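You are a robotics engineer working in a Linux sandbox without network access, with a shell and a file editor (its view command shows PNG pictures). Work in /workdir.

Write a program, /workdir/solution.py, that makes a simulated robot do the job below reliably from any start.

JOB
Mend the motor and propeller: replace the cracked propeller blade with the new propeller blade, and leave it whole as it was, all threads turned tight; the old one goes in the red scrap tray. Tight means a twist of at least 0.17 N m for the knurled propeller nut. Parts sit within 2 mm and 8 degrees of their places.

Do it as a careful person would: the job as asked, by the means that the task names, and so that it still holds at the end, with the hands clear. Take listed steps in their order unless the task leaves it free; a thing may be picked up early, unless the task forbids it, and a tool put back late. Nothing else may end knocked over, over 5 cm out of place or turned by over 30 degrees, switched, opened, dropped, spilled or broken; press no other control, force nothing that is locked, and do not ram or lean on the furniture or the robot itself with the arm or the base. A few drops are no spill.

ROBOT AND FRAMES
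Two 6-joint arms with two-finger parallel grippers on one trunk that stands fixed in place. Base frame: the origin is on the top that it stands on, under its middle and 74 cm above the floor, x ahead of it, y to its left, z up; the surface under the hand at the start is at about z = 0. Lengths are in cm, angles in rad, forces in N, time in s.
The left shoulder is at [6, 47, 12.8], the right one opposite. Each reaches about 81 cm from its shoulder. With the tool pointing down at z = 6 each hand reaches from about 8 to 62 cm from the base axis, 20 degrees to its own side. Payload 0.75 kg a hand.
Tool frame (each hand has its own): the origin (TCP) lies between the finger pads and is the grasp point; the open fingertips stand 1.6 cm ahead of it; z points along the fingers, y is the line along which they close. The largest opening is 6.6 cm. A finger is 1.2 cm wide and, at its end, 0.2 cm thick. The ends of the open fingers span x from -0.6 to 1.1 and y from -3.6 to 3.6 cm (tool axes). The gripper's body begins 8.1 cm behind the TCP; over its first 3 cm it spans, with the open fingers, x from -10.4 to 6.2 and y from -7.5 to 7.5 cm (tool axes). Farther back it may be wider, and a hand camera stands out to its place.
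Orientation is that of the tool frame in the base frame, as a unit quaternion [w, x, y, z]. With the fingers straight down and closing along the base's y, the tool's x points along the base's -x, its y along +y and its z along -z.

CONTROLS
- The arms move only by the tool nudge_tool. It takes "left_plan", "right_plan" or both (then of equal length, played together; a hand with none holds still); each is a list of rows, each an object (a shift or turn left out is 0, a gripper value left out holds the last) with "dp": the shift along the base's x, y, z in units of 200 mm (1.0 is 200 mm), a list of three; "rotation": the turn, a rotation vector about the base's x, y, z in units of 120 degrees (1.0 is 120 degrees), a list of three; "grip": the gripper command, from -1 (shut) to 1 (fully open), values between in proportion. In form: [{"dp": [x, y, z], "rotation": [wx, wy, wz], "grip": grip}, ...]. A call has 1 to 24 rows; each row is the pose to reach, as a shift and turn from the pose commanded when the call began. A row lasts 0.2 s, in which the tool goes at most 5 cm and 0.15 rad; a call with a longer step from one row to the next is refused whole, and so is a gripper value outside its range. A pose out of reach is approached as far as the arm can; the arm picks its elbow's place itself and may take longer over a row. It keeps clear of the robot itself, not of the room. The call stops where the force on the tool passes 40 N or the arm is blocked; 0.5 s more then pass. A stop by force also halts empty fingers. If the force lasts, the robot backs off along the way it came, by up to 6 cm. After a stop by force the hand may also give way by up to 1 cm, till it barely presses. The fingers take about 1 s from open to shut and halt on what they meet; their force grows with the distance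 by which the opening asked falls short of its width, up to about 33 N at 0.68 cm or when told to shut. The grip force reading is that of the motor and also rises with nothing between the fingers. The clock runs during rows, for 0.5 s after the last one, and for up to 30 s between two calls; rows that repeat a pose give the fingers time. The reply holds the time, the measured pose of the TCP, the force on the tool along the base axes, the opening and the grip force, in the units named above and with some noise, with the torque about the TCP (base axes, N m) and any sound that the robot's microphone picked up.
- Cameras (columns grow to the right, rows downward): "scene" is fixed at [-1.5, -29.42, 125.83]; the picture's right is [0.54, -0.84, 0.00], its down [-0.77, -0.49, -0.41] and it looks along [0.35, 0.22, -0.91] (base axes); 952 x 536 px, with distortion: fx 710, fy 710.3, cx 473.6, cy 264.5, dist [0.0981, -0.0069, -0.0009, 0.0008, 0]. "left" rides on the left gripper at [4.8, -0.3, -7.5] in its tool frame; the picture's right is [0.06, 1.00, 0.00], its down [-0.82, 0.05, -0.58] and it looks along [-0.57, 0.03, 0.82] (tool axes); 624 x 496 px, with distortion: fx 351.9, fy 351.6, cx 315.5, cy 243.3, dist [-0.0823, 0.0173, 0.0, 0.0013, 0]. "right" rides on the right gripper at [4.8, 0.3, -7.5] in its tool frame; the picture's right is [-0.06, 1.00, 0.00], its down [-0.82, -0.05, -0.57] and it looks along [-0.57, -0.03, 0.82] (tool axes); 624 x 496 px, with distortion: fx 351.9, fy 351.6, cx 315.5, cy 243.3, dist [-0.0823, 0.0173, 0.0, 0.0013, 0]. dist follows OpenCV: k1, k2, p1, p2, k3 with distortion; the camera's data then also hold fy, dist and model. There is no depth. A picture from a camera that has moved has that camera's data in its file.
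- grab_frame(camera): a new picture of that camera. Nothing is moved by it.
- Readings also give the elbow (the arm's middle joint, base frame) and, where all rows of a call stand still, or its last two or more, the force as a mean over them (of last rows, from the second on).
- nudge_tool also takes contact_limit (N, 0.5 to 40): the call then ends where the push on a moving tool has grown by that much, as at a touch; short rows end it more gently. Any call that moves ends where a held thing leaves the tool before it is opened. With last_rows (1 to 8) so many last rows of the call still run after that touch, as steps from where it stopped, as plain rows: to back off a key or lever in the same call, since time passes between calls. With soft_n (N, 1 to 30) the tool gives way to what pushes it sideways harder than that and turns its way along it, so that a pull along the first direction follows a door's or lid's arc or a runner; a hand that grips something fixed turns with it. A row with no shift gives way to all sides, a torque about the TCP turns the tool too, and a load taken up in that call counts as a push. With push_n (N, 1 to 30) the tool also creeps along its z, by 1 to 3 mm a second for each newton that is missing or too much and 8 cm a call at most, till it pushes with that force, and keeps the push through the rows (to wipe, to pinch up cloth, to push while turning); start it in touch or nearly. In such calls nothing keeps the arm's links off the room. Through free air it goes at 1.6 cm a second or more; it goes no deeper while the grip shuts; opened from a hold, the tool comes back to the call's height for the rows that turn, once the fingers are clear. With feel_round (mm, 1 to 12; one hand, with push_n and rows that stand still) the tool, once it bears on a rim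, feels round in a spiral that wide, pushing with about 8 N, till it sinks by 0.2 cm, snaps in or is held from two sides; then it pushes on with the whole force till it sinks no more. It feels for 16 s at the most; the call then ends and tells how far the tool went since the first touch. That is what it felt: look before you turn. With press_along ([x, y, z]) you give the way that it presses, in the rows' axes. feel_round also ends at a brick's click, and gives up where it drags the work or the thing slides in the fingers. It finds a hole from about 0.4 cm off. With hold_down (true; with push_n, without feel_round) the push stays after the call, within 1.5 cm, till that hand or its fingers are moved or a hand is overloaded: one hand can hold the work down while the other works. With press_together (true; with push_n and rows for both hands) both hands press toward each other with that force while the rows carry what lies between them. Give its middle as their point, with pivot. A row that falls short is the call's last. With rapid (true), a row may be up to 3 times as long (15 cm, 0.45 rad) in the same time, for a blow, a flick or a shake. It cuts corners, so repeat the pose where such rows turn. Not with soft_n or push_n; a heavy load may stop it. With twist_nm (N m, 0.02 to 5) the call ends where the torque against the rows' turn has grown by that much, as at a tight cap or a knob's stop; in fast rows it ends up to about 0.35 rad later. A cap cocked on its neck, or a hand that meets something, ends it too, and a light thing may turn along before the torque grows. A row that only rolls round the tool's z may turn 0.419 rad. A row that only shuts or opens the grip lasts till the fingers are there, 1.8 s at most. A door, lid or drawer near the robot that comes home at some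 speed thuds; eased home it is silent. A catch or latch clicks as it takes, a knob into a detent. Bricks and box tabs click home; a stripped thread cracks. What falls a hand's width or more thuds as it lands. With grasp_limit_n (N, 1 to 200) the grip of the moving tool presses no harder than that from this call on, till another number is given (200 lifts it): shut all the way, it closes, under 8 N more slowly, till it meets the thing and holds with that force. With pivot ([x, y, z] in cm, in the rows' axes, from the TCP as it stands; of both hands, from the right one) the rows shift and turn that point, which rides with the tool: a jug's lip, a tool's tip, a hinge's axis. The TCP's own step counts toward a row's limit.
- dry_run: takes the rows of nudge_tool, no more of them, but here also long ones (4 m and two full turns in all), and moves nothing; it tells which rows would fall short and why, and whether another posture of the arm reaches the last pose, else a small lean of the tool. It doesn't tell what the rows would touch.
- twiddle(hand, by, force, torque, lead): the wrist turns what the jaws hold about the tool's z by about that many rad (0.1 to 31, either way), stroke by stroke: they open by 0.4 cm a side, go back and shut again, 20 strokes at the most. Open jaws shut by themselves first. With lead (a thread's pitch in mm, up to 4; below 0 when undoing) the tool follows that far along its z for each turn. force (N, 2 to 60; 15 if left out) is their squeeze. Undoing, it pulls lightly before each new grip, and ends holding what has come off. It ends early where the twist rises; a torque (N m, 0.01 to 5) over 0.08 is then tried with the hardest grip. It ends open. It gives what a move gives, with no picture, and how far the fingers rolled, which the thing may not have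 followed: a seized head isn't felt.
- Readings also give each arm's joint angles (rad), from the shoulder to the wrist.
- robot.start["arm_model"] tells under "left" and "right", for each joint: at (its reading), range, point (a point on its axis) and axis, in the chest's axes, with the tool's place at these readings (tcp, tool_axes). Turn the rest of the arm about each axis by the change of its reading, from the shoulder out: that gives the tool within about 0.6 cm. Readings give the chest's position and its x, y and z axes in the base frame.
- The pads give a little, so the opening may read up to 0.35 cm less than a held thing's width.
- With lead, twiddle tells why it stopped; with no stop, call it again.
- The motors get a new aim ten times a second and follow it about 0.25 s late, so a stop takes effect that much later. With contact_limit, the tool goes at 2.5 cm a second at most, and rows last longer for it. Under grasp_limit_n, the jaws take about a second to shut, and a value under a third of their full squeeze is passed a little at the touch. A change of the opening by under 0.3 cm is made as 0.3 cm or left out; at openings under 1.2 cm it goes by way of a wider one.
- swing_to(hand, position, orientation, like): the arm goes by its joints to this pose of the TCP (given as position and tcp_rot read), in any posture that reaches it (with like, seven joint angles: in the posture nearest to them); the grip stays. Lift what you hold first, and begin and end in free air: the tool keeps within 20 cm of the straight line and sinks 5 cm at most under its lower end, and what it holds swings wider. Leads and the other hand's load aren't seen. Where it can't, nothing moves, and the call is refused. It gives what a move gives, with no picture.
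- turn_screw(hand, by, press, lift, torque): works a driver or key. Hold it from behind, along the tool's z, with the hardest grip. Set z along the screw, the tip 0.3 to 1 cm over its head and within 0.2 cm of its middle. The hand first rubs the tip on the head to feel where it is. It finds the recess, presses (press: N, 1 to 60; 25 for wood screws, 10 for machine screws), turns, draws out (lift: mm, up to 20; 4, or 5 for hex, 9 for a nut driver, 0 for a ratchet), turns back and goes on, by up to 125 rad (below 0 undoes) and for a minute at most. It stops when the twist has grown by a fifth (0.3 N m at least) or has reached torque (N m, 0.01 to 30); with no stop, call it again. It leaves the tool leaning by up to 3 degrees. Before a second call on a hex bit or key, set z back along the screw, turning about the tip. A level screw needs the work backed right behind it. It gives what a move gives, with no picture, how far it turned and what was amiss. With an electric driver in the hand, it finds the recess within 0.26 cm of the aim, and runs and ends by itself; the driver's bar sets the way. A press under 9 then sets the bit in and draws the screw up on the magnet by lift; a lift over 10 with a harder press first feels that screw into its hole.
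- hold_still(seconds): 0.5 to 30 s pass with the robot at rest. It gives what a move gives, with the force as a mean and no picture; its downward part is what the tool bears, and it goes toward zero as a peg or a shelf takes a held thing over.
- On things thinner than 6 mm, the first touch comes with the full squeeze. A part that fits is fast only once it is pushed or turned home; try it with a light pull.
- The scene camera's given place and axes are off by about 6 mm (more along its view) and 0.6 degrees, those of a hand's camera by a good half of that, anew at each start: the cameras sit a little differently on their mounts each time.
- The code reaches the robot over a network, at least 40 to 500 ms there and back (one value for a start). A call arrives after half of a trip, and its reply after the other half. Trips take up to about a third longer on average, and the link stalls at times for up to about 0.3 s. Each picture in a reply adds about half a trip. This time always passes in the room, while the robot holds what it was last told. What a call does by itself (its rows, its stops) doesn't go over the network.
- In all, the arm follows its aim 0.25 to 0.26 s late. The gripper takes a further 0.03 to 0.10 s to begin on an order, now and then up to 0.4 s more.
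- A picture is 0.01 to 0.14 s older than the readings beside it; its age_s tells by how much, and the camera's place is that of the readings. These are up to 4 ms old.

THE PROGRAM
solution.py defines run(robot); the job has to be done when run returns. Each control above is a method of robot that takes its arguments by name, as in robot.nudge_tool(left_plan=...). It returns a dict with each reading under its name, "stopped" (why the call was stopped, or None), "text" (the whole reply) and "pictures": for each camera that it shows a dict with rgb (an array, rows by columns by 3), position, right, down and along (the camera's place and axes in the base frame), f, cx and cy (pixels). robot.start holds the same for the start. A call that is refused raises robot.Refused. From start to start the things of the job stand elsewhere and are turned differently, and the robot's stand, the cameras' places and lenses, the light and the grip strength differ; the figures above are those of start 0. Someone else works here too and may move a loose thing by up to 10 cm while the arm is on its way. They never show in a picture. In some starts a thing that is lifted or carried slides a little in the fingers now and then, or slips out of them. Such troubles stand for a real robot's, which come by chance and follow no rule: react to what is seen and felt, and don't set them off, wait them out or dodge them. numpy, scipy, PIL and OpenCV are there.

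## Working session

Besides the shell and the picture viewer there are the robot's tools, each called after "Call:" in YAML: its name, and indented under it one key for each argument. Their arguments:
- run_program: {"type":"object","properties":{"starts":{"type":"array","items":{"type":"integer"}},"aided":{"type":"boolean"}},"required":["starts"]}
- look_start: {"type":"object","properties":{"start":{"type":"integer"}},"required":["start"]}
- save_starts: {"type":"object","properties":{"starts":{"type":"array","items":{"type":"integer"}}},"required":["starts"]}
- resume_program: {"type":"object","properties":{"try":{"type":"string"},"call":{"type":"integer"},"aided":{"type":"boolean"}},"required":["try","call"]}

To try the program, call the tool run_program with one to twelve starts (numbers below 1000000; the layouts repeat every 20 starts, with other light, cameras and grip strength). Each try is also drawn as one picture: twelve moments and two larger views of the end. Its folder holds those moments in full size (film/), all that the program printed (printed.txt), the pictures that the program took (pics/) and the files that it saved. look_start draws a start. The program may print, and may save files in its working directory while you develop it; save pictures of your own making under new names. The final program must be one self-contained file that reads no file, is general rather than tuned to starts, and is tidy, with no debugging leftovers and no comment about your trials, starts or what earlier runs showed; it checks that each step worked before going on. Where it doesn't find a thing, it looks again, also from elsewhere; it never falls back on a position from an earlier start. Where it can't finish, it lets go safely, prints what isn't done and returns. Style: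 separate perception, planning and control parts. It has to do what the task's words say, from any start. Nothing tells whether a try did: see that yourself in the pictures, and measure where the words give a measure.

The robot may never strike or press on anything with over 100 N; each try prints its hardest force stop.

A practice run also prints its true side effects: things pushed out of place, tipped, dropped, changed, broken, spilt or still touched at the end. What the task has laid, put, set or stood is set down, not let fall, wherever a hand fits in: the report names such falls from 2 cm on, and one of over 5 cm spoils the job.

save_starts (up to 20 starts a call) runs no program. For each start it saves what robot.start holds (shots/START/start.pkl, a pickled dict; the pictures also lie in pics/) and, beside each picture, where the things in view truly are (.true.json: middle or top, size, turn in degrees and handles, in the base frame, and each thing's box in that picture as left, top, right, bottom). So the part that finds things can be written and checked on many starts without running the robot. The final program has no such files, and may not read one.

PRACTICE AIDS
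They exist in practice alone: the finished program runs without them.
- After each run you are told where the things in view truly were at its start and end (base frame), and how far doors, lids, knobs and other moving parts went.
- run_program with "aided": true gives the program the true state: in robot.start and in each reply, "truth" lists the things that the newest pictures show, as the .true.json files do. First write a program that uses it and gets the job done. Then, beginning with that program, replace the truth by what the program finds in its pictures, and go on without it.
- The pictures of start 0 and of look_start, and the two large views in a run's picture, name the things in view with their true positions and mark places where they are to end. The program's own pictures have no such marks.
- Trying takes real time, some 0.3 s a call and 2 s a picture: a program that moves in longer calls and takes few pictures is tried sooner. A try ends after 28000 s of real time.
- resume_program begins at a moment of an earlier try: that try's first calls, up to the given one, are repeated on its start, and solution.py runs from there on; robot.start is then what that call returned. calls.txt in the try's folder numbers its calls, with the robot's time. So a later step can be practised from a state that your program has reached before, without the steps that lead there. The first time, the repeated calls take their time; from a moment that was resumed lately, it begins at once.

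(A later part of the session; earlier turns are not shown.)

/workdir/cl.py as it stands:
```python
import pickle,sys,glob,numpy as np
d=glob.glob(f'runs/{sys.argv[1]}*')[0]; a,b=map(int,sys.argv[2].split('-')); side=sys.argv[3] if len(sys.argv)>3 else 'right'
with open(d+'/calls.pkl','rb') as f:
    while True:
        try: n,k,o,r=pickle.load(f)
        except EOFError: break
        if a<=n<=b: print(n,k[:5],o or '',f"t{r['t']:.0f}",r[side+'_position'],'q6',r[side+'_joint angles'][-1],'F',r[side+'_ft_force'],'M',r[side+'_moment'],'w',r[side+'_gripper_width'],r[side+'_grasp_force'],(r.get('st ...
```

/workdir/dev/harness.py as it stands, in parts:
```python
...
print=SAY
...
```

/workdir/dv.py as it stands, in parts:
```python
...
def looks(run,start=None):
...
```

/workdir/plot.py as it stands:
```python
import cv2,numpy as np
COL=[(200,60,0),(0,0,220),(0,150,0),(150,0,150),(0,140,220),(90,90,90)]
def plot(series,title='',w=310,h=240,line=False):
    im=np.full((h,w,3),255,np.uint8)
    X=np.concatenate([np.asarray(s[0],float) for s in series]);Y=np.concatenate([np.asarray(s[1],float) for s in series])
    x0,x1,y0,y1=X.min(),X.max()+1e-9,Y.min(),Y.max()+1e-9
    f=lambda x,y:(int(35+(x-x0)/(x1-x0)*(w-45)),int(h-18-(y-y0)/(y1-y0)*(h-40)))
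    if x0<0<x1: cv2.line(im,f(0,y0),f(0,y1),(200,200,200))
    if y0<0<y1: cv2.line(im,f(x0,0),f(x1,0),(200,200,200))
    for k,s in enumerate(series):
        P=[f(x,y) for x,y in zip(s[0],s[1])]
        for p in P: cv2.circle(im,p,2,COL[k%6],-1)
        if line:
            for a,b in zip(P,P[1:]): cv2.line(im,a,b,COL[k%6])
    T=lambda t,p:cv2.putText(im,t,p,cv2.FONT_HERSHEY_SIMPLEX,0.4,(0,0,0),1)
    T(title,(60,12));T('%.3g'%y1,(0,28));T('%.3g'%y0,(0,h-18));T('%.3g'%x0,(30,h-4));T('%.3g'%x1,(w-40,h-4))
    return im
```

View /workdir/tmp/m.png

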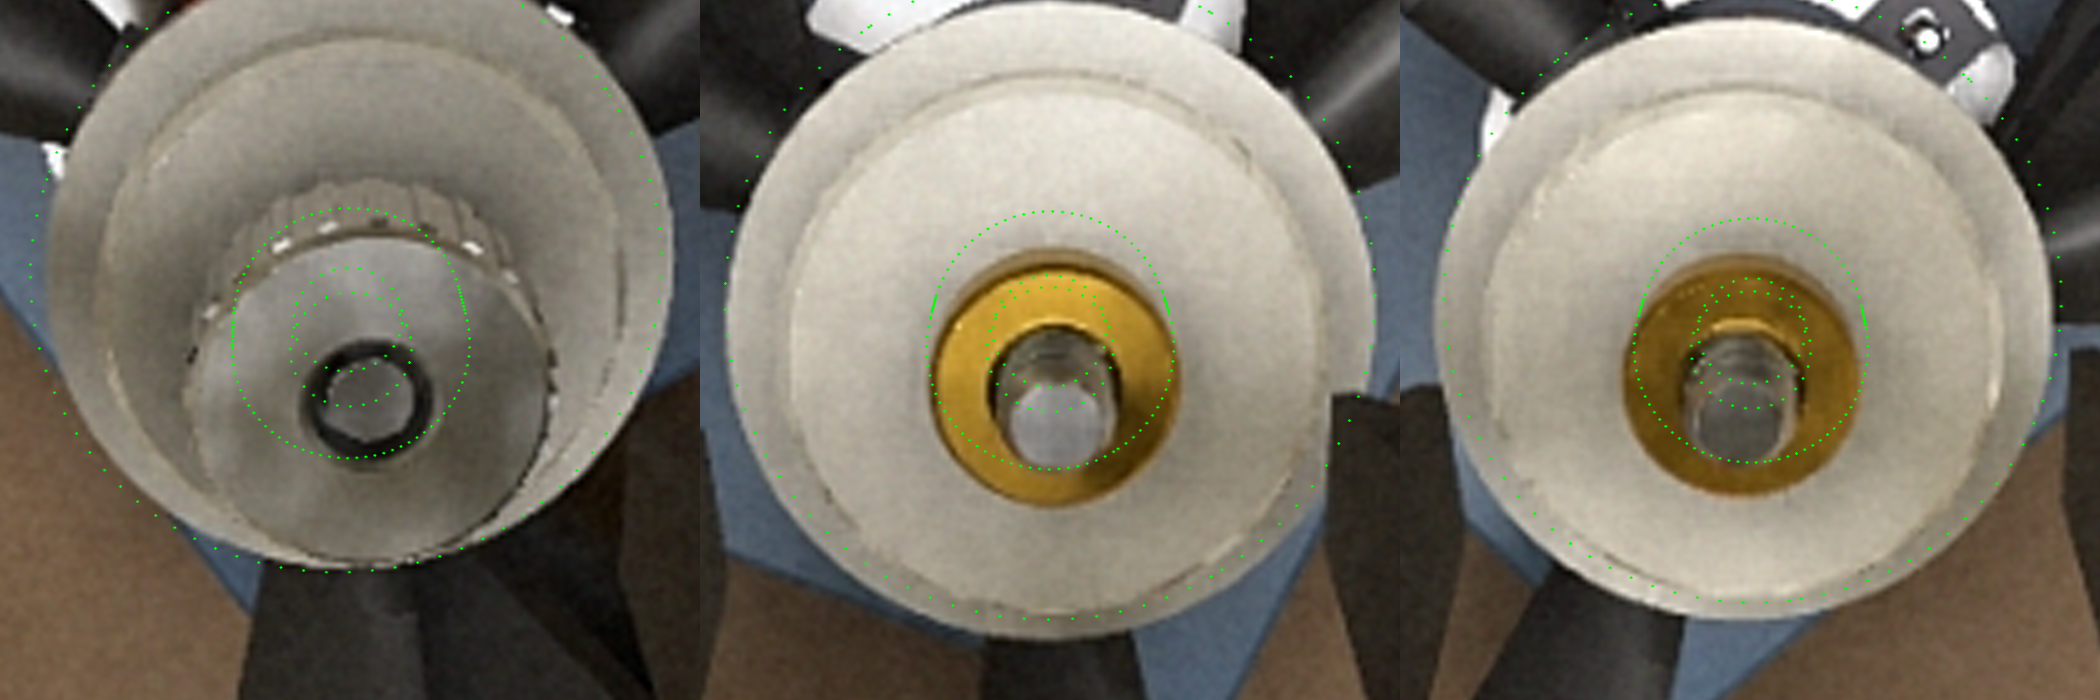

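```bash
cd /workdir && cat dev/harness.py | head -120; python3 - <<'E'
exec(open('dv.py').read())
A=looks('074',166)
for n in (101,112,117,137,213,217):
    print(n,A[n]['jump'],A[n]['creep'],A[n]['agreeing']); 
    print(str(A[n]['truth'])[:1500])
E
```

```text
import pickle,base64,sys,traceback,time,builtins
np.set_printoptions(suppress=True,linewidth=220,precision=2)
def ypr(R): return Rotation.from_matrix(R).as_euler('ZYX',degrees=True).round(1)
def LOG(*a,**k):
    with open('log.txt','a') as f: builtins.print(*[np.round(x,2) if isinstance(x,(float,np.floating)) else x for x in a],file=f,**k)
def SAY(*a): LOG(*a); builtins.print(*a)
print=SAY
class Proxy:
    def __init__(s,robot,n=0): s._r=robot; s.n=n; s.start=robot.start; s.Refused=robot.Refused; s.last=robot.start; s.truth=robot.start.get('truth'); s.t=0; s.pics=0
    def __getattr__(s,k):
        f=getattr(s._r,k)
        def g(**kw):
            s.n+=1; r=f(**kw)
            if r.get('truth'): s.truth=r['truth']
            if 't' in r: s.last=r; s.t=r['t']
            if k=='grab_frame': s.pics+=1
            else:
                with open('calls.pkl','ab') as fl: pickle.dump((s.n,k,{a:b for a,b in kw.items() if not a.endswith('plan')},{a:b for a,b in r.items() if a not in('text','pictures','truth')}),fl)
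            if r.get('stopped'): (LOG if 'torque' in r['stopped'] else SAY)('  STOP',s.n,r['stopped'][:80])
            if r.get('heard'): (LOG if r['heard'] in('pop','snap') else SAY)('  HEARD',s.n,r['heard'])
            ex=[l for l in r['text'].split('\n') if not l.startswith(('left','right','chest','t:','truth','taken','heard','stops so')) and l.strip()]
            if ex and not r.get('stopped'): LOG('  TEXT',s.n,'|'.join(ex)[:300])
            return r
        return g
    def __reduce__(s): return (type(None),())
def truth(job,*keys,out=LOG):
    T=job.right.robot.truth or []; ax=getattr(job,'true_axis',np.zeros(3)); o=''
    for t in T:
        if "centre" in t and any(k in t["name"] for k in keys): o+=f" | {t['name'].replace('propeller ','')[-7:]} {np.array(t['centre'])-ax} y{t.get('yaw'):.0f} t{t.get('tilt')}"
    if T: out('   T',o)
def _wrap(cls,name,after):
    f=getattr(cls,name); static=isinstance(cls.__dict__[name],staticmethod)
    def g(*a,**k):
        r=f(*a,**k); after(r,*a,**k); return r
    setattr(cls,name,staticmethod(g) if static else g)
_look=Hand.look
def _look2(h,*a,**k):
    q=h.q.copy(); p=h.pose.p; P=_look(h,*a,**k)
    d={k:v for k,v in P.__dict__.items() if k not in('rgb','clear','camera')}
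    d.update(camera=tuple(P.camera),tool=tuple(h.pose),width=h.width,truth=h.robot.truth,n=h.robot.n,k=h.robot.pics,side=h.side,creep=h.chain.pose(h.q).p-h.chain.pose(q).p,jump=h.pose.p-p,held=h.held and tuple(h.held),thing=h.thing and h.thing.name)
    with open('looks.pkl','ab') as f: pickle.dump(d,f)
    if np.linalg.norm(d['jump'])>0.5: LOG('  ',h.robot.n,'jump',d['jump'],P.agreeing)
    return P
Hand.look=_look2
_wrap(Arm,'grip',lambda r,h,w: w==0 and LOG('  ',h.robot.n,'grip',h.side[0],h.width))
_wrap(Arm,'ease',lambda r,h,p,*a,**k: LOG('  ',h.robot.n,'ease',r,'err',h.pose.p-p,'push',h.push,'thing' if h.thing else 'pinch',h.carried.p if h.thing else h.pinch))
_wrap(Arm,'anchor',lambda r,h: h.robot.n>6 and SAY('  ',h.robot.n,'ANCHOR',h.side))
_wrap(Arm,'settle',lambda r,h,p,*a,**k: np.linalg.norm(h.pose.p-p.p)<0.3 or LOG('  ',h.robot.n,'UNSETTLED',h.pose.p-p.p,h.force))
_wrap(Arm,'roll',lambda r,h,a,**k: a==0.1 and LOG('  ',h.robot.n,'twist',h.q[5],h.moment[2]))
_wrap(Arm,'bear_down',lambda r,h,f: LOG('  ',h.robot.n,'bear',f,h.force))
_wrap(Bench,'see',lambda r,j,h,t,g,half: LOG('  ',h.robot.n,'see',t.name,half,r and (r.p,round(np.degrees(r.yaw)))))
_wrap(Bench,'feel_floor',lambda r,h,t,p,tool: LOG('  ',h.robot.n,'floor',r))
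_wrap(Job,'find_on_motor',lambda r,j,t,z: LOG('  ',j.right.robot.n,'on motor',t.name,r and r.p))
_wrap(Job,'find_hub',lambda r,j,P: LOG('  ',j.right.robot.n,'hub',j.hub.p,np.degrees(j.hub.yaw)))
_wrap(Job,'check_held',lambda r,j,P: LOG('  ',j.right.robot.n,'held',j.right.held.p,ypr(j.right.carried.R),'shaft',j.shaft))
_wrap(Job,'look_down',lambda r,j,*a: LOG('  ',j.right.robot.n,'blades',np.degrees(r)))
_wrap(Job,'screw_on',lambda r,j: LOG('   nut turn',j.nut_turn))
def _things(): return {t.name:t for t in globals().values() if isinstance(t,(Disc,Blade,Tray))}
def _pack(o):
    if isinstance(o,(Hand,Chain,Job,Layout)): return ('obj',type(o).__name__,{k:_pack(v) for k,v in o.__dict__.items() if k not in('robot','other')})
    if isinstance(o,(Disc,Blade,Tray)): return ('part',o.name)
    if isinstance(o,Pose): return ('pose',tuple(o))
    if type(o) is dict: return ('dict',[(_pack(k),_pack(v)) for k,v in o.items()])
    return ('raw',o)
def _unpack(d,robot):
    if d[0]=='raw': return d[1]
    if d[0]=='pose': return Pose(*d[1])
    if d[0]=='part': return _things()[d[1]]
    if d[0]=='dict': return {_unpack(k,robot):_unpack(v,robot) for k,v in d[1]}
    o=object.__new__(globals()[d[1]]); o.__dict__.update({k:_unpack(v,robot) for k,v in d[2].items()}); o.robot=robot; return o
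def checkpoint(job,k):
    pickle.dump((job.right.robot.n,k,_pack(job)),open(f'cp_{k}.pkl','wb'))
def begin(robot):
    if 'STATE' in globals() and robot.start['t']>0:
        n,k,d=pickle.loads(base64.b64decode(STATE)); job=_unpack(d,Proxy(robot,n)); job.left.other,job.right.other=job.right,job.left; return job,k
    job=Job(Proxy(robot))
    for t in robot.start.get('truth') or []:
        if t['name']=='motor stand': job.true_axis=np.r_[t['centre'][:2],0]
    return job,0
def drive(robot,stop=99,after=None):
    job,first=begin(robot); r=job.right.robot
    for k,(name,step) in enumerate(job.steps()):
        if k<first or k>=stop: continue
        checkpoint(job,k); LOG(f'[{k}] {name} #{r.n} t{r.t:.0f} p{r.pics}')
        try: job.attempt(step)
        except Exception as e:
            SAY('FAILED',k,r.n,repr(e),'|'.join(f'{f.name}:{f.lineno}' for f in traceback.extract_tb(e.__traceback__))); return job
        if after: after(job,k)
    checkpoint(job,min(stop,len(job.steps()))); SAY(f'END #{r.n} t{r.t:.0f} p{r.pics}')
    return job
_spot=spot
def spot(P,t,*a):
    r=_spot(P,t,*a)
    if r[0]<0.75: LOG('     spot',t.name,float(r[0]),r[1] and r[1].p)
    return r

_rec=Job.recover
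def _rec2(job):
    for h in (job.left,job.right):
        if h.thing: SAY('   lost',h.thing.name,h.carried.p,h.width,'#',h.robot.n)
    _rec(job); truth(job,'blade','plate','washer','nut','orange')
Job.recover=_rec2
101 [-0.1  -0.06 -0.12] [ 0.03 -0.02 -0.01] [0.97 0.42 0.82]
[{'name': 'black cross mount', 'centre': [33.0, -1.5, 4.8], 'size': [6.2, 6.2, 1.5], 'yaw': -90.0, 'tilt': 0, 'foot_top_z': [4.0, 5.5]}, {'name': 'red motor bell', 'centre': [33.0, -1.4, 8.8], 'size': [4.2, 4.2, 8.3], 'yaw': 25.0, 'tilt': 0, 'foot_top_z': [4.6, 13.0]}, {'name': 'grey propeller hub', 'centre': [33.0, -1.4, 9.2], 'size': [4.4, 4.4, 1.2], 'yaw': -65.0, 'tilt': 0, 'foot_top_z': [8.6, 9.8]}, {'name': 'propeller blade', 'centre': [15.6, -18.2, 0.3], 'size': [10.8, 2.2, 0.8], 'yaw': -90.0, 'tilt': 5, 'foot_top_z': [-0.4, 1.0]}, {'name': 'propeller blade', 'centre': [36.5, 3.6, 9.3], 'size': [10.8, 2.2, 0.8], 'yaw': 55.0, 'tilt': 1, 'foot_top_z': [8.9, 9.8]}, {'name': 'propeller blade', 'centre': [26.9, -1.0, 9.3], 'size': [10.8, 2.2, 0.8], 'yaw': 176.0, 'tilt': 1, 'foot_top_z': [8.9, 9.8]}, {'name': 'white spinner back plate', 'centre': [33.0, -1.4, 10.9], 'size': [5.0, 5.0, 0.9], 'yaw': 25.0, 'tilt': 0, 'foot_top_z': [10.5, 11.4]}, {'name': 'orange spinner', 'centre': [33.0, -1.4, 13.3], 'size': [5.0, 5.0, 5.0], 'yaw': 25.0, 'tilt': 0, 'foot_top_z': [10.9, 15.8]}, {'name': 'cracked propeller blade', 'centre': [35.8, -6.9, 9.3], 'size': [10.8, 2.2, 0.8], 'yaw': -62.0, 'tilt': 1, 'foot_top_z': [8.9, 9.8]}, {'name': 'red scrap tray', 'top': [45.5, -20.5, 1.6], 'size': [13.6, 7.6], 'yaw': 90.0}, {'name': 'motor stand', 'centre': [33.0, -1.5, 3.0], 'size': [12.0, 10.0, 3.6], 'yaw': -90.0, 'tilt': 0, 'foot_top_z': [1.2, 4.8]}, {'name': 'motor building board', 'centre': [
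112 [ 0.03 -0.15  0.09] [-0.   -0.08  0.08] [0.07 0.02 1.   0.84 1.  ]
[{'name': 'black cross mount', 'centre': [33.0, -1.5, 4.8], 'size': [6.2, 6.2, 1.5], 'yaw': -90.0, 'tilt': 0, 'foot_top_z': [4.0, 5.5]}, {'name': 'copper wound stator', 'centre': [33.0, -1.5, 5.6], 'size': [3.4, 3.4, 2.6], 'yaw': -90.0, 'tilt': 0, 'foot_top_z': [4.3, 6.9]}, {'name': 'red motor bell', 'centre': [33.0, -1.5, 8.8], 'size': [4.2, 4.2, 8.3], 'yaw': 22.0, 'tilt': 0, 'foot_top_z': [4.6, 13.0]}, {'name': 'silver drive collar', 'centre': [33.0, -1.5, 8.2], 'size': [3.8, 3.8, 0.9], 'yaw': 22.0, 'tilt': 0, 'foot_top_z': [7.7, 8.6]}, {'name': 'grey propeller hub', 'centre': [33.0, -1.5, 9.2], 'size': [4.4, 4.4, 1.2], 'yaw': -68.0, 'tilt': 0, 'foot_top_z': [8.6, 9.8]}, {'name': 'propeller blade', 'centre': [15.6, -18.2, 0.3], 'size': [10.8, 2.2, 0.8], 'yaw': -90.0, 'tilt': 5, 'foot_top_z': [-0.4, 1.0]}, {'name': 'propeller blade', 'centre': [36.8, 3.3, 9.3], 'size': [10.8, 2.2, 0.8], 'yaw': 52.0, 'tilt': 1, 'foot_top_z': [8.9, 9.8]}, {'name': 'propeller blade', 'centre': [26.9, -0.7, 9.3], 'size': [10.8, 2.2, 0.8], 'yaw': 173.0, 'tilt': 1, 'foot_top_z': [8.9, 9.8]}, {'name': 'blue hub plate', 'centre': [33.0, -1.5, 10.1], 'size': [4.4, 4.4, 0.7], 'yaw': 22.0, 'tilt': 0, 'foot_top_z': [9.8, 10.5]}, {'name': 'white spinner back plate', 'centre': [33.0, -1.5, 10.9], 'size': [5.0, 5.0, 0.9], 'yaw': 22.0, 'tilt': 0, 'foot_top_z': [10.5, 11.4]}, {'name': 'orange spinner', 'centre': [33.0, -1.5, 13.3], 'size': [5.0, 5.0, 5.0], 'yaw': 22.0, 'tilt': 0, 'foot_top_z': [10.9, 15.8]},
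117 [ 0.16 -0.03  0.03] [ 0.05  0.02 -0.02] [0.88 0.31]
[{'name': 'black cross mount', 'centre': [33.0, -1.5, 4.7], 'size': [6.2, 6.2, 1.5], 'yaw': -90.0, 'tilt': 0, 'foot_top_z': [4.0, 5.5]}, {'name': 'copper wound stator', 'centre': [33.0, -1.5, 5.6], 'size': [3.4, 3.4, 2.6], 'yaw': -90.0, 'tilt': 0, 'foot_top_z': [4.3, 6.9]}, {'name': 'red motor bell', 'centre': [32.9, -1.5, 8.8], 'size': [4.2, 4.2, 8.3], 'yaw': 26.0, 'tilt': 0, 'foot_top_z': [4.6, 13.0]}, {'name': 'silver drive collar', 'centre': [32.9, -1.5, 8.1], 'size': [3.8, 3.8, 0.9], 'yaw': 26.0, 'tilt': 0, 'foot_top_z': [7.7, 8.6]}, {'name': 'grey propeller hub', 'centre': [32.9, -1.5, 9.2], 'size': [4.4, 4.4, 1.2], 'yaw': -64.0, 'tilt': 0, 'foot_top_z': [8.6, 9.8]}, {'name': 'propeller blade', 'centre': [15.6, -18.2, 0.3], 'size': [10.8, 2.2, 0.8], 'yaw': -90.0, 'tilt': 5, 'foot_top_z': [-0.4, 1.0]}, {'name': 'propeller blade', 'centre': [36.4, 3.5, 9.3], 'size': [10.8, 2.2, 0.8], 'yaw': 55.0, 'tilt': 1, 'foot_top_z': [8.9, 9.8]}, {'name': 'propeller blade', 'centre': [26.8, -1.3, 9.3], 'size': [10.8, 2.2, 0.8], 'yaw': 178.0, 'tilt': 1, 'foot_top_z': [8.9, 9.8]}, {'name': 'blue hub plate', 'centre': [32.9, -1.5, 10.1], 'size': [4.4, 4.4, 0.7], 'yaw': 26.0, 'tilt': 0, 'foot_top_z': [9.8, 10.5]}, {'name': 'white spinner back plate', 'centre': [32.9, -1.5, 10.9], 'size': [5.0, 5.0, 0.9], 'yaw': 26.0, 'tilt': 0, 'foot_top_z': [10.5, 11.4]}, {'name': 'orange spinner', 'centre': [32.9, -1.6, 13.3], 'size': [5.0, 5.0, 5.0], 'yaw': 26.0, 'tilt': 0, 'foot_top_z': [10.8, 15.8]},
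137 [ 0.4  -0.23  0.37] [ 0.02 -0.04 -0.04] [0.8  0.32]
[{'name': 'black cross mount', 'centre': [33.0, -1.5, 4.7], 'size': [6.2, 6.2, 1.5], 'yaw': -90.0, 'tilt': 0, 'foot_top_z': [4.0, 5.5]}, {'name': 'copper wound stator', 'centre': [32.9, -1.5, 5.6], 'size': [3.4, 3.4, 2.6], 'yaw': -90.0, 'tilt': 0, 'foot_top_z': [4.3, 6.9]}, {'name': 'red motor bell', 'centre': [32.9, -1.5, 8.8], 'size': [4.2, 4.2, 8.3], 'yaw': 26.0, 'tilt': 0, 'foot_top_z': [4.6, 13.0]}, {'name': 'silver drive collar', 'centre': [32.9, -1.5, 8.1], 'size': [3.8, 3.8, 0.9], 'yaw': 26.0, 'tilt': 0, 'foot_top_z': [7.7, 8.6]}, {'name': 'grey propeller hub', 'centre': [32.9, -1.5, 9.2], 'size': [4.4, 4.4, 1.2], 'yaw': -64.0, 'tilt': 0, 'foot_top_z': [8.6, 9.8]}, {'name': 'propeller blade', 'centre': [15.6, -18.2, 0.3], 'size': [10.8, 2.2, 0.8], 'yaw': -90.0, 'tilt': 5, 'foot_top_z': [-0.4, 1.0]}, {'name': 'propeller blade', 'centre': [36.3, 3.6, 9.4], 'size': [10.8, 2.2, 0.8], 'yaw': 55.0, 'tilt': 0, 'foot_top_z': [9.0, 9.8]}, {'name': 'propeller blade', 'centre': [26.8, -1.2, 9.3], 'size': [10.8, 2.2, 0.8], 'yaw': 178.0, 'tilt': 1, 'foot_top_z': [8.8, 9.8]}, {'name': 'blue hub plate', 'centre': [32.9, -1.5, 10.1], 'size': [4.4, 4.4, 0.7], 'yaw': 26.0, 'tilt': 0, 'foot_top_z': [9.8, 10.5]}, {'name': 'white spinner back plate', 'centre': [32.9, -1.5, 10.9], 'size': [5.0, 5.0, 0.9], 'yaw': 26.0, 'tilt': 0, 'foot_top_z': [10.5, 11.4]}, {'name': 'knurled propeller nut', 'centre': [32.9, -1.5, 12.5], 'size': [2.5, 2.5, 1.1], 'yaw': 26.0, 'tilt': 0, 'foot_top_z': [12.0, 
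213 [ 0.12 -0.13  0.19] [-0.01  0.03 -0.01] [0.7  0.46]
[{'name': 'black cross mount', 'centre': [32.9, -1.5, 4.8], 'size': [6.2, 6.2, 1.5], 'yaw': -90.0, 'tilt': 0, 'foot_top_z': [4.0, 5.5]}, {'name': 'copper wound stator', 'centre': [32.9, -1.5, 5.6], 'size': [3.4, 3.4, 2.6], 'yaw': -89.0, 'tilt': 0, 'foot_top_z': [4.3, 6.9]}, {'name': 'red motor bell', 'centre': [32.9, -1.6, 8.8], 'size': [4.2, 4.2, 8.3], 'yaw': 24.0, 'tilt': 2, 'foot_top_z': [4.5, 13.1]}, {'name': 'silver drive collar', 'centre': [32.9, -1.6, 8.2], 'size': [3.8, 3.8, 0.9], 'yaw': 24.0, 'tilt': 2, 'foot_top_z': [7.6, 8.7]}, {'name': 'grey propeller hub', 'centre': [32.9, -1.6, 9.2], 'size': [4.4, 4.4, 1.2], 'yaw': -66.0, 'tilt': 2, 'foot_top_z': [8.5, 9.9]}, {'name': 'propeller blade', 'centre': [15.6, -18.2, 0.3], 'size': [10.8, 2.2, 0.8], 'yaw': -90.0, 'tilt': 5, 'foot_top_z': [-0.4, 1.0]}, {'name': 'propeller blade', 'centre': [36.6, 3.3, 9.2], 'size': [10.8, 2.2, 0.8], 'yaw': 54.0, 'tilt': 4, 'foot_top_z': [8.6, 9.9]}, {'name': 'propeller blade', 'centre': [26.8, -1.1, 9.4], 'size': [10.8, 2.2, 0.8], 'yaw': 176.0, 'tilt': 2, 'foot_top_z': [8.8, 9.9]}, {'name': 'blue hub plate', 'centre': [33.0, -1.6, 10.2], 'size': [4.4, 4.4, 0.7], 'yaw': 24.0, 'tilt': 3, 'foot_top_z': [9.7, 10.7]}, {'name': 'white spinner back plate', 'centre': [33.0, -1.7, 11.0], 'size': [5.0, 5.0, 0.9], 'yaw': 24.0, 'tilt': 3, 'foot_top_z': [10.4, 11.6]}, {'name': 'brass washer', 'centre': [33.0, -1.7, 11.8], 'size': [1.8, 1.8, 0.6], 'yaw': 24.0, 'tilt': 3, 'foot_top_z': [11.4, 12.1]}, {
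217 [0.05 0.02 0.04] [ 0.04 -0.01 -0.  ] [0.91 0.42]
[{'name': 'black cross mount', 'centre': [32.9, -1.5, 4.8], 'size': [6.2, 6.2, 1.5], 'yaw': -90.0, 'tilt': 0, 'foot_top_z': [4.0, 5.5]}, {'name': 'copper wound stator', 'centre': [32.9, -1.5, 5.6], 'size': [3.4, 3.4, 2.6], 'yaw': -89.0, 'tilt': 0, 'foot_top_z': [4.3, 6.9]}, {'name': 'red motor bell', 'centre': [32.9, -1.6, 8.8], 'size': [4.2, 4.2, 8.3], 'yaw': 24.0, 'tilt': 2, 'foot_top_z': [4.5, 13.1]}, {'name': 'silver drive collar', 'centre': [32.9, -1.6, 8.2], 'size': [3.8, 3.8, 0.9], 'yaw': 24.0, 'tilt': 2, 'foot_top_z': [7.6, 8.7]}, {'name': 'grey propeller hub', 'centre': [32.9, -1.6, 9.2], 'size': [4.4, 4.4, 1.2], 'yaw': -66.0, 'tilt': 2, 'foot_top_z': [8.5, 9.9]}, {'name': 'propeller blade', 'centre': [15.6, -18.2, 0.3], 'size': [10.8, 2.2, 0.8], 'yaw': -90.0, 'tilt': 5, 'foot_top_z': [-0.4, 1.0]}, {'name': 'propeller blade', 'centre': [36.6, 3.3, 9.2], 'size': [10.8, 2.2, 0.8], 'yaw': 54.0, 'tilt': 4, 'foot_top_z': [8.6, 9.9]}, {'name': 'propeller blade', 'centre': [26.8, -1.1, 9.4], 'size': [10.8, 2.2, 0.8], 'yaw': 176.0, 'tilt': 2, 'foot_top_z': [8.8, 9.9]}, {'name': 'blue hub plate', 'centre': [33.0, -1.6, 10.2], 'size': [4.4, 4.4, 0.7], 'yaw': 24.0, 'tilt': 3, 'foot_top_z': [9.7, 10.7]}, {'name': 'white spinner back plate', 'centre': [33.0, -1.7, 11.0], 'size': [5.0, 5.0, 0.9], 'yaw': 24.0, 'tilt': 3, 'foot_top_z': [10.4, 11.6]}, {'name': 'brass washer', 'centre': [33.0, -1.7, 11.8], 'size': [1.8, 1.8, 0.6], 'yaw': 24.0, 'tilt': 3, 'foot_top_z': [11.4, 12.1]}, {
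```

```bash
cd /workdir && grep -h "on motor washer" runs/07[034]_start*/log.txt runs/063*/log.txt | awk '{print $5,$6,$7,$8,$9}' | paste - - - - | column -t | head -40; python3 cl.py 074_start166 108-218 left | head -40
```

```text
109 nudge  t155 [31.53, 2.67, 6.56] q6 0.094 F [-2.2, 4.3, 3.8] M [0.17, 0.08, 0.04] w 5.81 0.2 
110 nudge  t156 [31.64, 2.53, 6.68] q6 0.093 F [-2.1, 1.0, -2.0] M [0.06, 0.08, 0.02] w 5.81 0.0 
111 nudge  t157 [31.75, 2.53, 6.76] q6 0.093 F [-1.8, 3.4, -2.4] M [-0.06, -0.03, 0.05] w 5.81 0.0 
113 nudge  t158 [33.11, -0.27, 6.82] q6 0.099 F [-3.1, 5.6, 2.4] M [-0.15, -0.12, -0.06] w 5.81 0.0 
114 nudge  t160 [33.13, -0.31, 6.82] q6 0.099 F [-3.3, 6.3, 2.0] M [-0.09, -0.08, -0.01] w 4.13 32.8 
115 nudge  t161 [33.11, -0.32, 6.77] q6 0.098 F [2.8, -5.7, 16.7] M [-0.24, -0.12, -0.02] w 4.13 32.5 
116 nudge  t165 [33.09, -0.29, 6.77] q6 0.098 F [2.1, -4.1, 18.1] M [-0.19, -0.04, 0.02] w 4.13 33.1 
118 nudge  t167 [33.08, -0.28, 6.77] q6 0.098 F [2.0, -3.5, 17.2] M [-0.2, -0.09, -0.02] w 4.13 32.8 
119 nudge  t168 [33.08, -0.27, 6.77] q6 0.098 F [1.7, -3.4, 17.4] M [-0.24, -0.08, 0.0] w 4.13 32.0 
120 nudge  t169 [33.07, -0.26, 6.77] q6 0.098 F [1.8, -3.0, 16.7] M [-0.2, -0.07, 0.0] w 4.13 32.1 
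121 nudge  t171 [33.06, -0.24, 6.76] q6 0.094 F [1.6, -2.9, 17.8] M [-0.22, -0.1, 0.01] w 4.13 32.6 
122 nudge  t176 [33.05, -0.22, 6.76] q6 0.094 F [0.7, -1.0, 17.6] M [-0.2, -0.13, -0.01] w 4.13 33.0 
123 nudge  t176 [33.04, -0.22, 6.76] q6 0.094 F [0.6, -1.8, 17.6] M [-0.24, -0.12, 0.01] w 4.13 32.5 
125 nudge  t178 [33.04, -0.21, 6.76] q6 0.094 F [0.6, -1.2, 17.5] M [-0.23, -0.1, 0.02] w 4.13 32.9 
126 nudge  t179 [33.04, -0.21, 6.76] q6 0.094 F [0.6, -1.2, 17.4] M [-0.24, -0.12, 0.03] w 4.13 33.0 
127 nudge  t180 [33.04, -0.2, 6.76] q6 0.094 F [1.1, -2.3, 16.8] M [-0.24, -0.11, -0.02] w 4.13 33.4 
128 nudge  t181 [33.04, -0.2, 6.76] q6 0.094 F [1.0, -2.1, 18.5] M [-0.23, -0.12, -0.01] w 4.13 32.1 
129 nudge  t182 [33.04, -0.2, 6.76] q6 0.094 F [1.3, -2.2, 17.9] M [-0.24, -0.11, 0.02] w 4.13 32.6 
130 nudge  t183 [33.04, -0.2, 6.76] q6 0.094 F [1.7, -1.4, 17.1] M [-0.23, -0.11, 0.04] w 4.13 32.2 
131 nudge  t184 [33.04, -0.19, 6.75] q6 0.094 F [2.0, -1.0, 17.9] M [-0.23, -0.11, 0.0] w 4.13 32.7 
132 nudge  t185 [33.03, -0.19, 6.76] q6 0.094 F [1.2, -1.5, 17.5] M [-0.27, -0.12, 0.02] w 4.13 33.1 
133 nudge  t186 [33.03, -0.19, 6.76] q6 0.096 F [1.4, -1.8, 18.5] M [-0.26, -0.12, 0.0] w 4.13 32.6 
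134 nudge  t188 [33.03, -0.19, 6.76] q6 0.096 F [0.9, -0.4, 17.9] M [-0.29, -0.14, -0.03] w 4.13 32.5 
135 nudge  t191 [33.03, -0.2, 6.74] q6 0.096 F [0.0, -1.6, 17.8] M [-0.28, -0.09, 0.05] w 4.13 32.6 
136 nudge  t192 [33.03, -0.2, 6.74] q6 0.096 F [0.8, -1.5, 17.3] M [-0.27, -0.09, 0.03] w 4.13 32.8 
138 nudge  t193 [33.03, -0.2, 6.74] q6 0.096 F [0.4, -1.1, 17.4] M [-0.26, -0.11, 0.01] w 4.13 32.6 
139 nudge  t194 [33.03, -0.2, 6.73] q6 0.096 F [-0.1, -0.4, 17.8] M [-0.25, -0.12, 0.01] w 4.13 32.7 
140 nudge  t196 [33.02, -0.2, 6.73] q6 0.096 F [0.4, -1.7, 18.5] M [-0.22, -0.11, 0.05] w 4.13 32.9 
141 nudge  t197 [33.02, -0.2, 6.73] q6 0.096 F [0.5, -0.4, 17.1] M [-0.26, -0.07, 0.04] w 4.13 32.7 
142 nudge  t198 [33.02, -0.2, 6.73] q6 0.096 F [-0.1, -0.8, 18.0] M [-0.33, -0.11, 0.0] w 4.13 32.7 
143 nudge  t200 [33.02, -0.19, 6.73] q6 0.096 F [0.6, -1.4, 18.3] M [-0.21, -0.13, 0.0] w 4.13 32.7 
144 nudge  t202 [33.0, -0.21, 6.71] q6 0.089 F [1.8, -3.8, 16.4] M [-0.16, -0.2, -0.01] w 4.13 33.1 
145 nudge  t204 [33.03, -0.17, 6.68] q6 0.101 F [2.0, -4.0, 16.6] M [-0.23, -0.09, 0.02] w 4.13 32.9 
146 nudge  t204 [33.03, -0.17, 6.67] q6 0.098 F [1.0, -1.7, 17.1] M [-0.28, -0.14, 0.02] w 4.13 32.8 
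147 nudge  t206 [33.03, -0.16, 6.67] q6 0.098 F [-0.3, -1.5, 16.1] M [-0.25, -0.12, 0.02] w 4.13 32.9 
148 nudge  t209 [33.03, -0.16, 6.66] q6 0.098 F [0.6, -1.4, 17.6] M [-0.23, -0.12, 0.06] w 4.13 32.8 
149 nudge  t210 [33.03, -0.16, 6.66] q6 0.098 F [0.1, -1.1, 17.7] M [-0.26, -0.1, 0.05] w 4.13 32.7 
150 nudge  t211 [33.02, -0.16, 6.65] q6 0.093 F [0.3, -0.3, 16.7] M [-0.16, -0.07, 0.06] w 4.13 33.0 
151 nudge  t213 [32.98, -0.18, 6.63] q6 0.089 F [1.0, -3.1, 17.6] M [-0.14, -0.34, 0.07] w 4.13 33.0 
152 nudge  t215 [32.98, -0.15, 6.53] q6 0.108 F [0.0, -2.5, 17.6] M [-0.22, -0.02, 0.06] w 4.13 33.0 bash: column: command not found
Exception ignored on flushing sys.stdout:
BrokenPipeError: [Errno 32] Broken pipe
```

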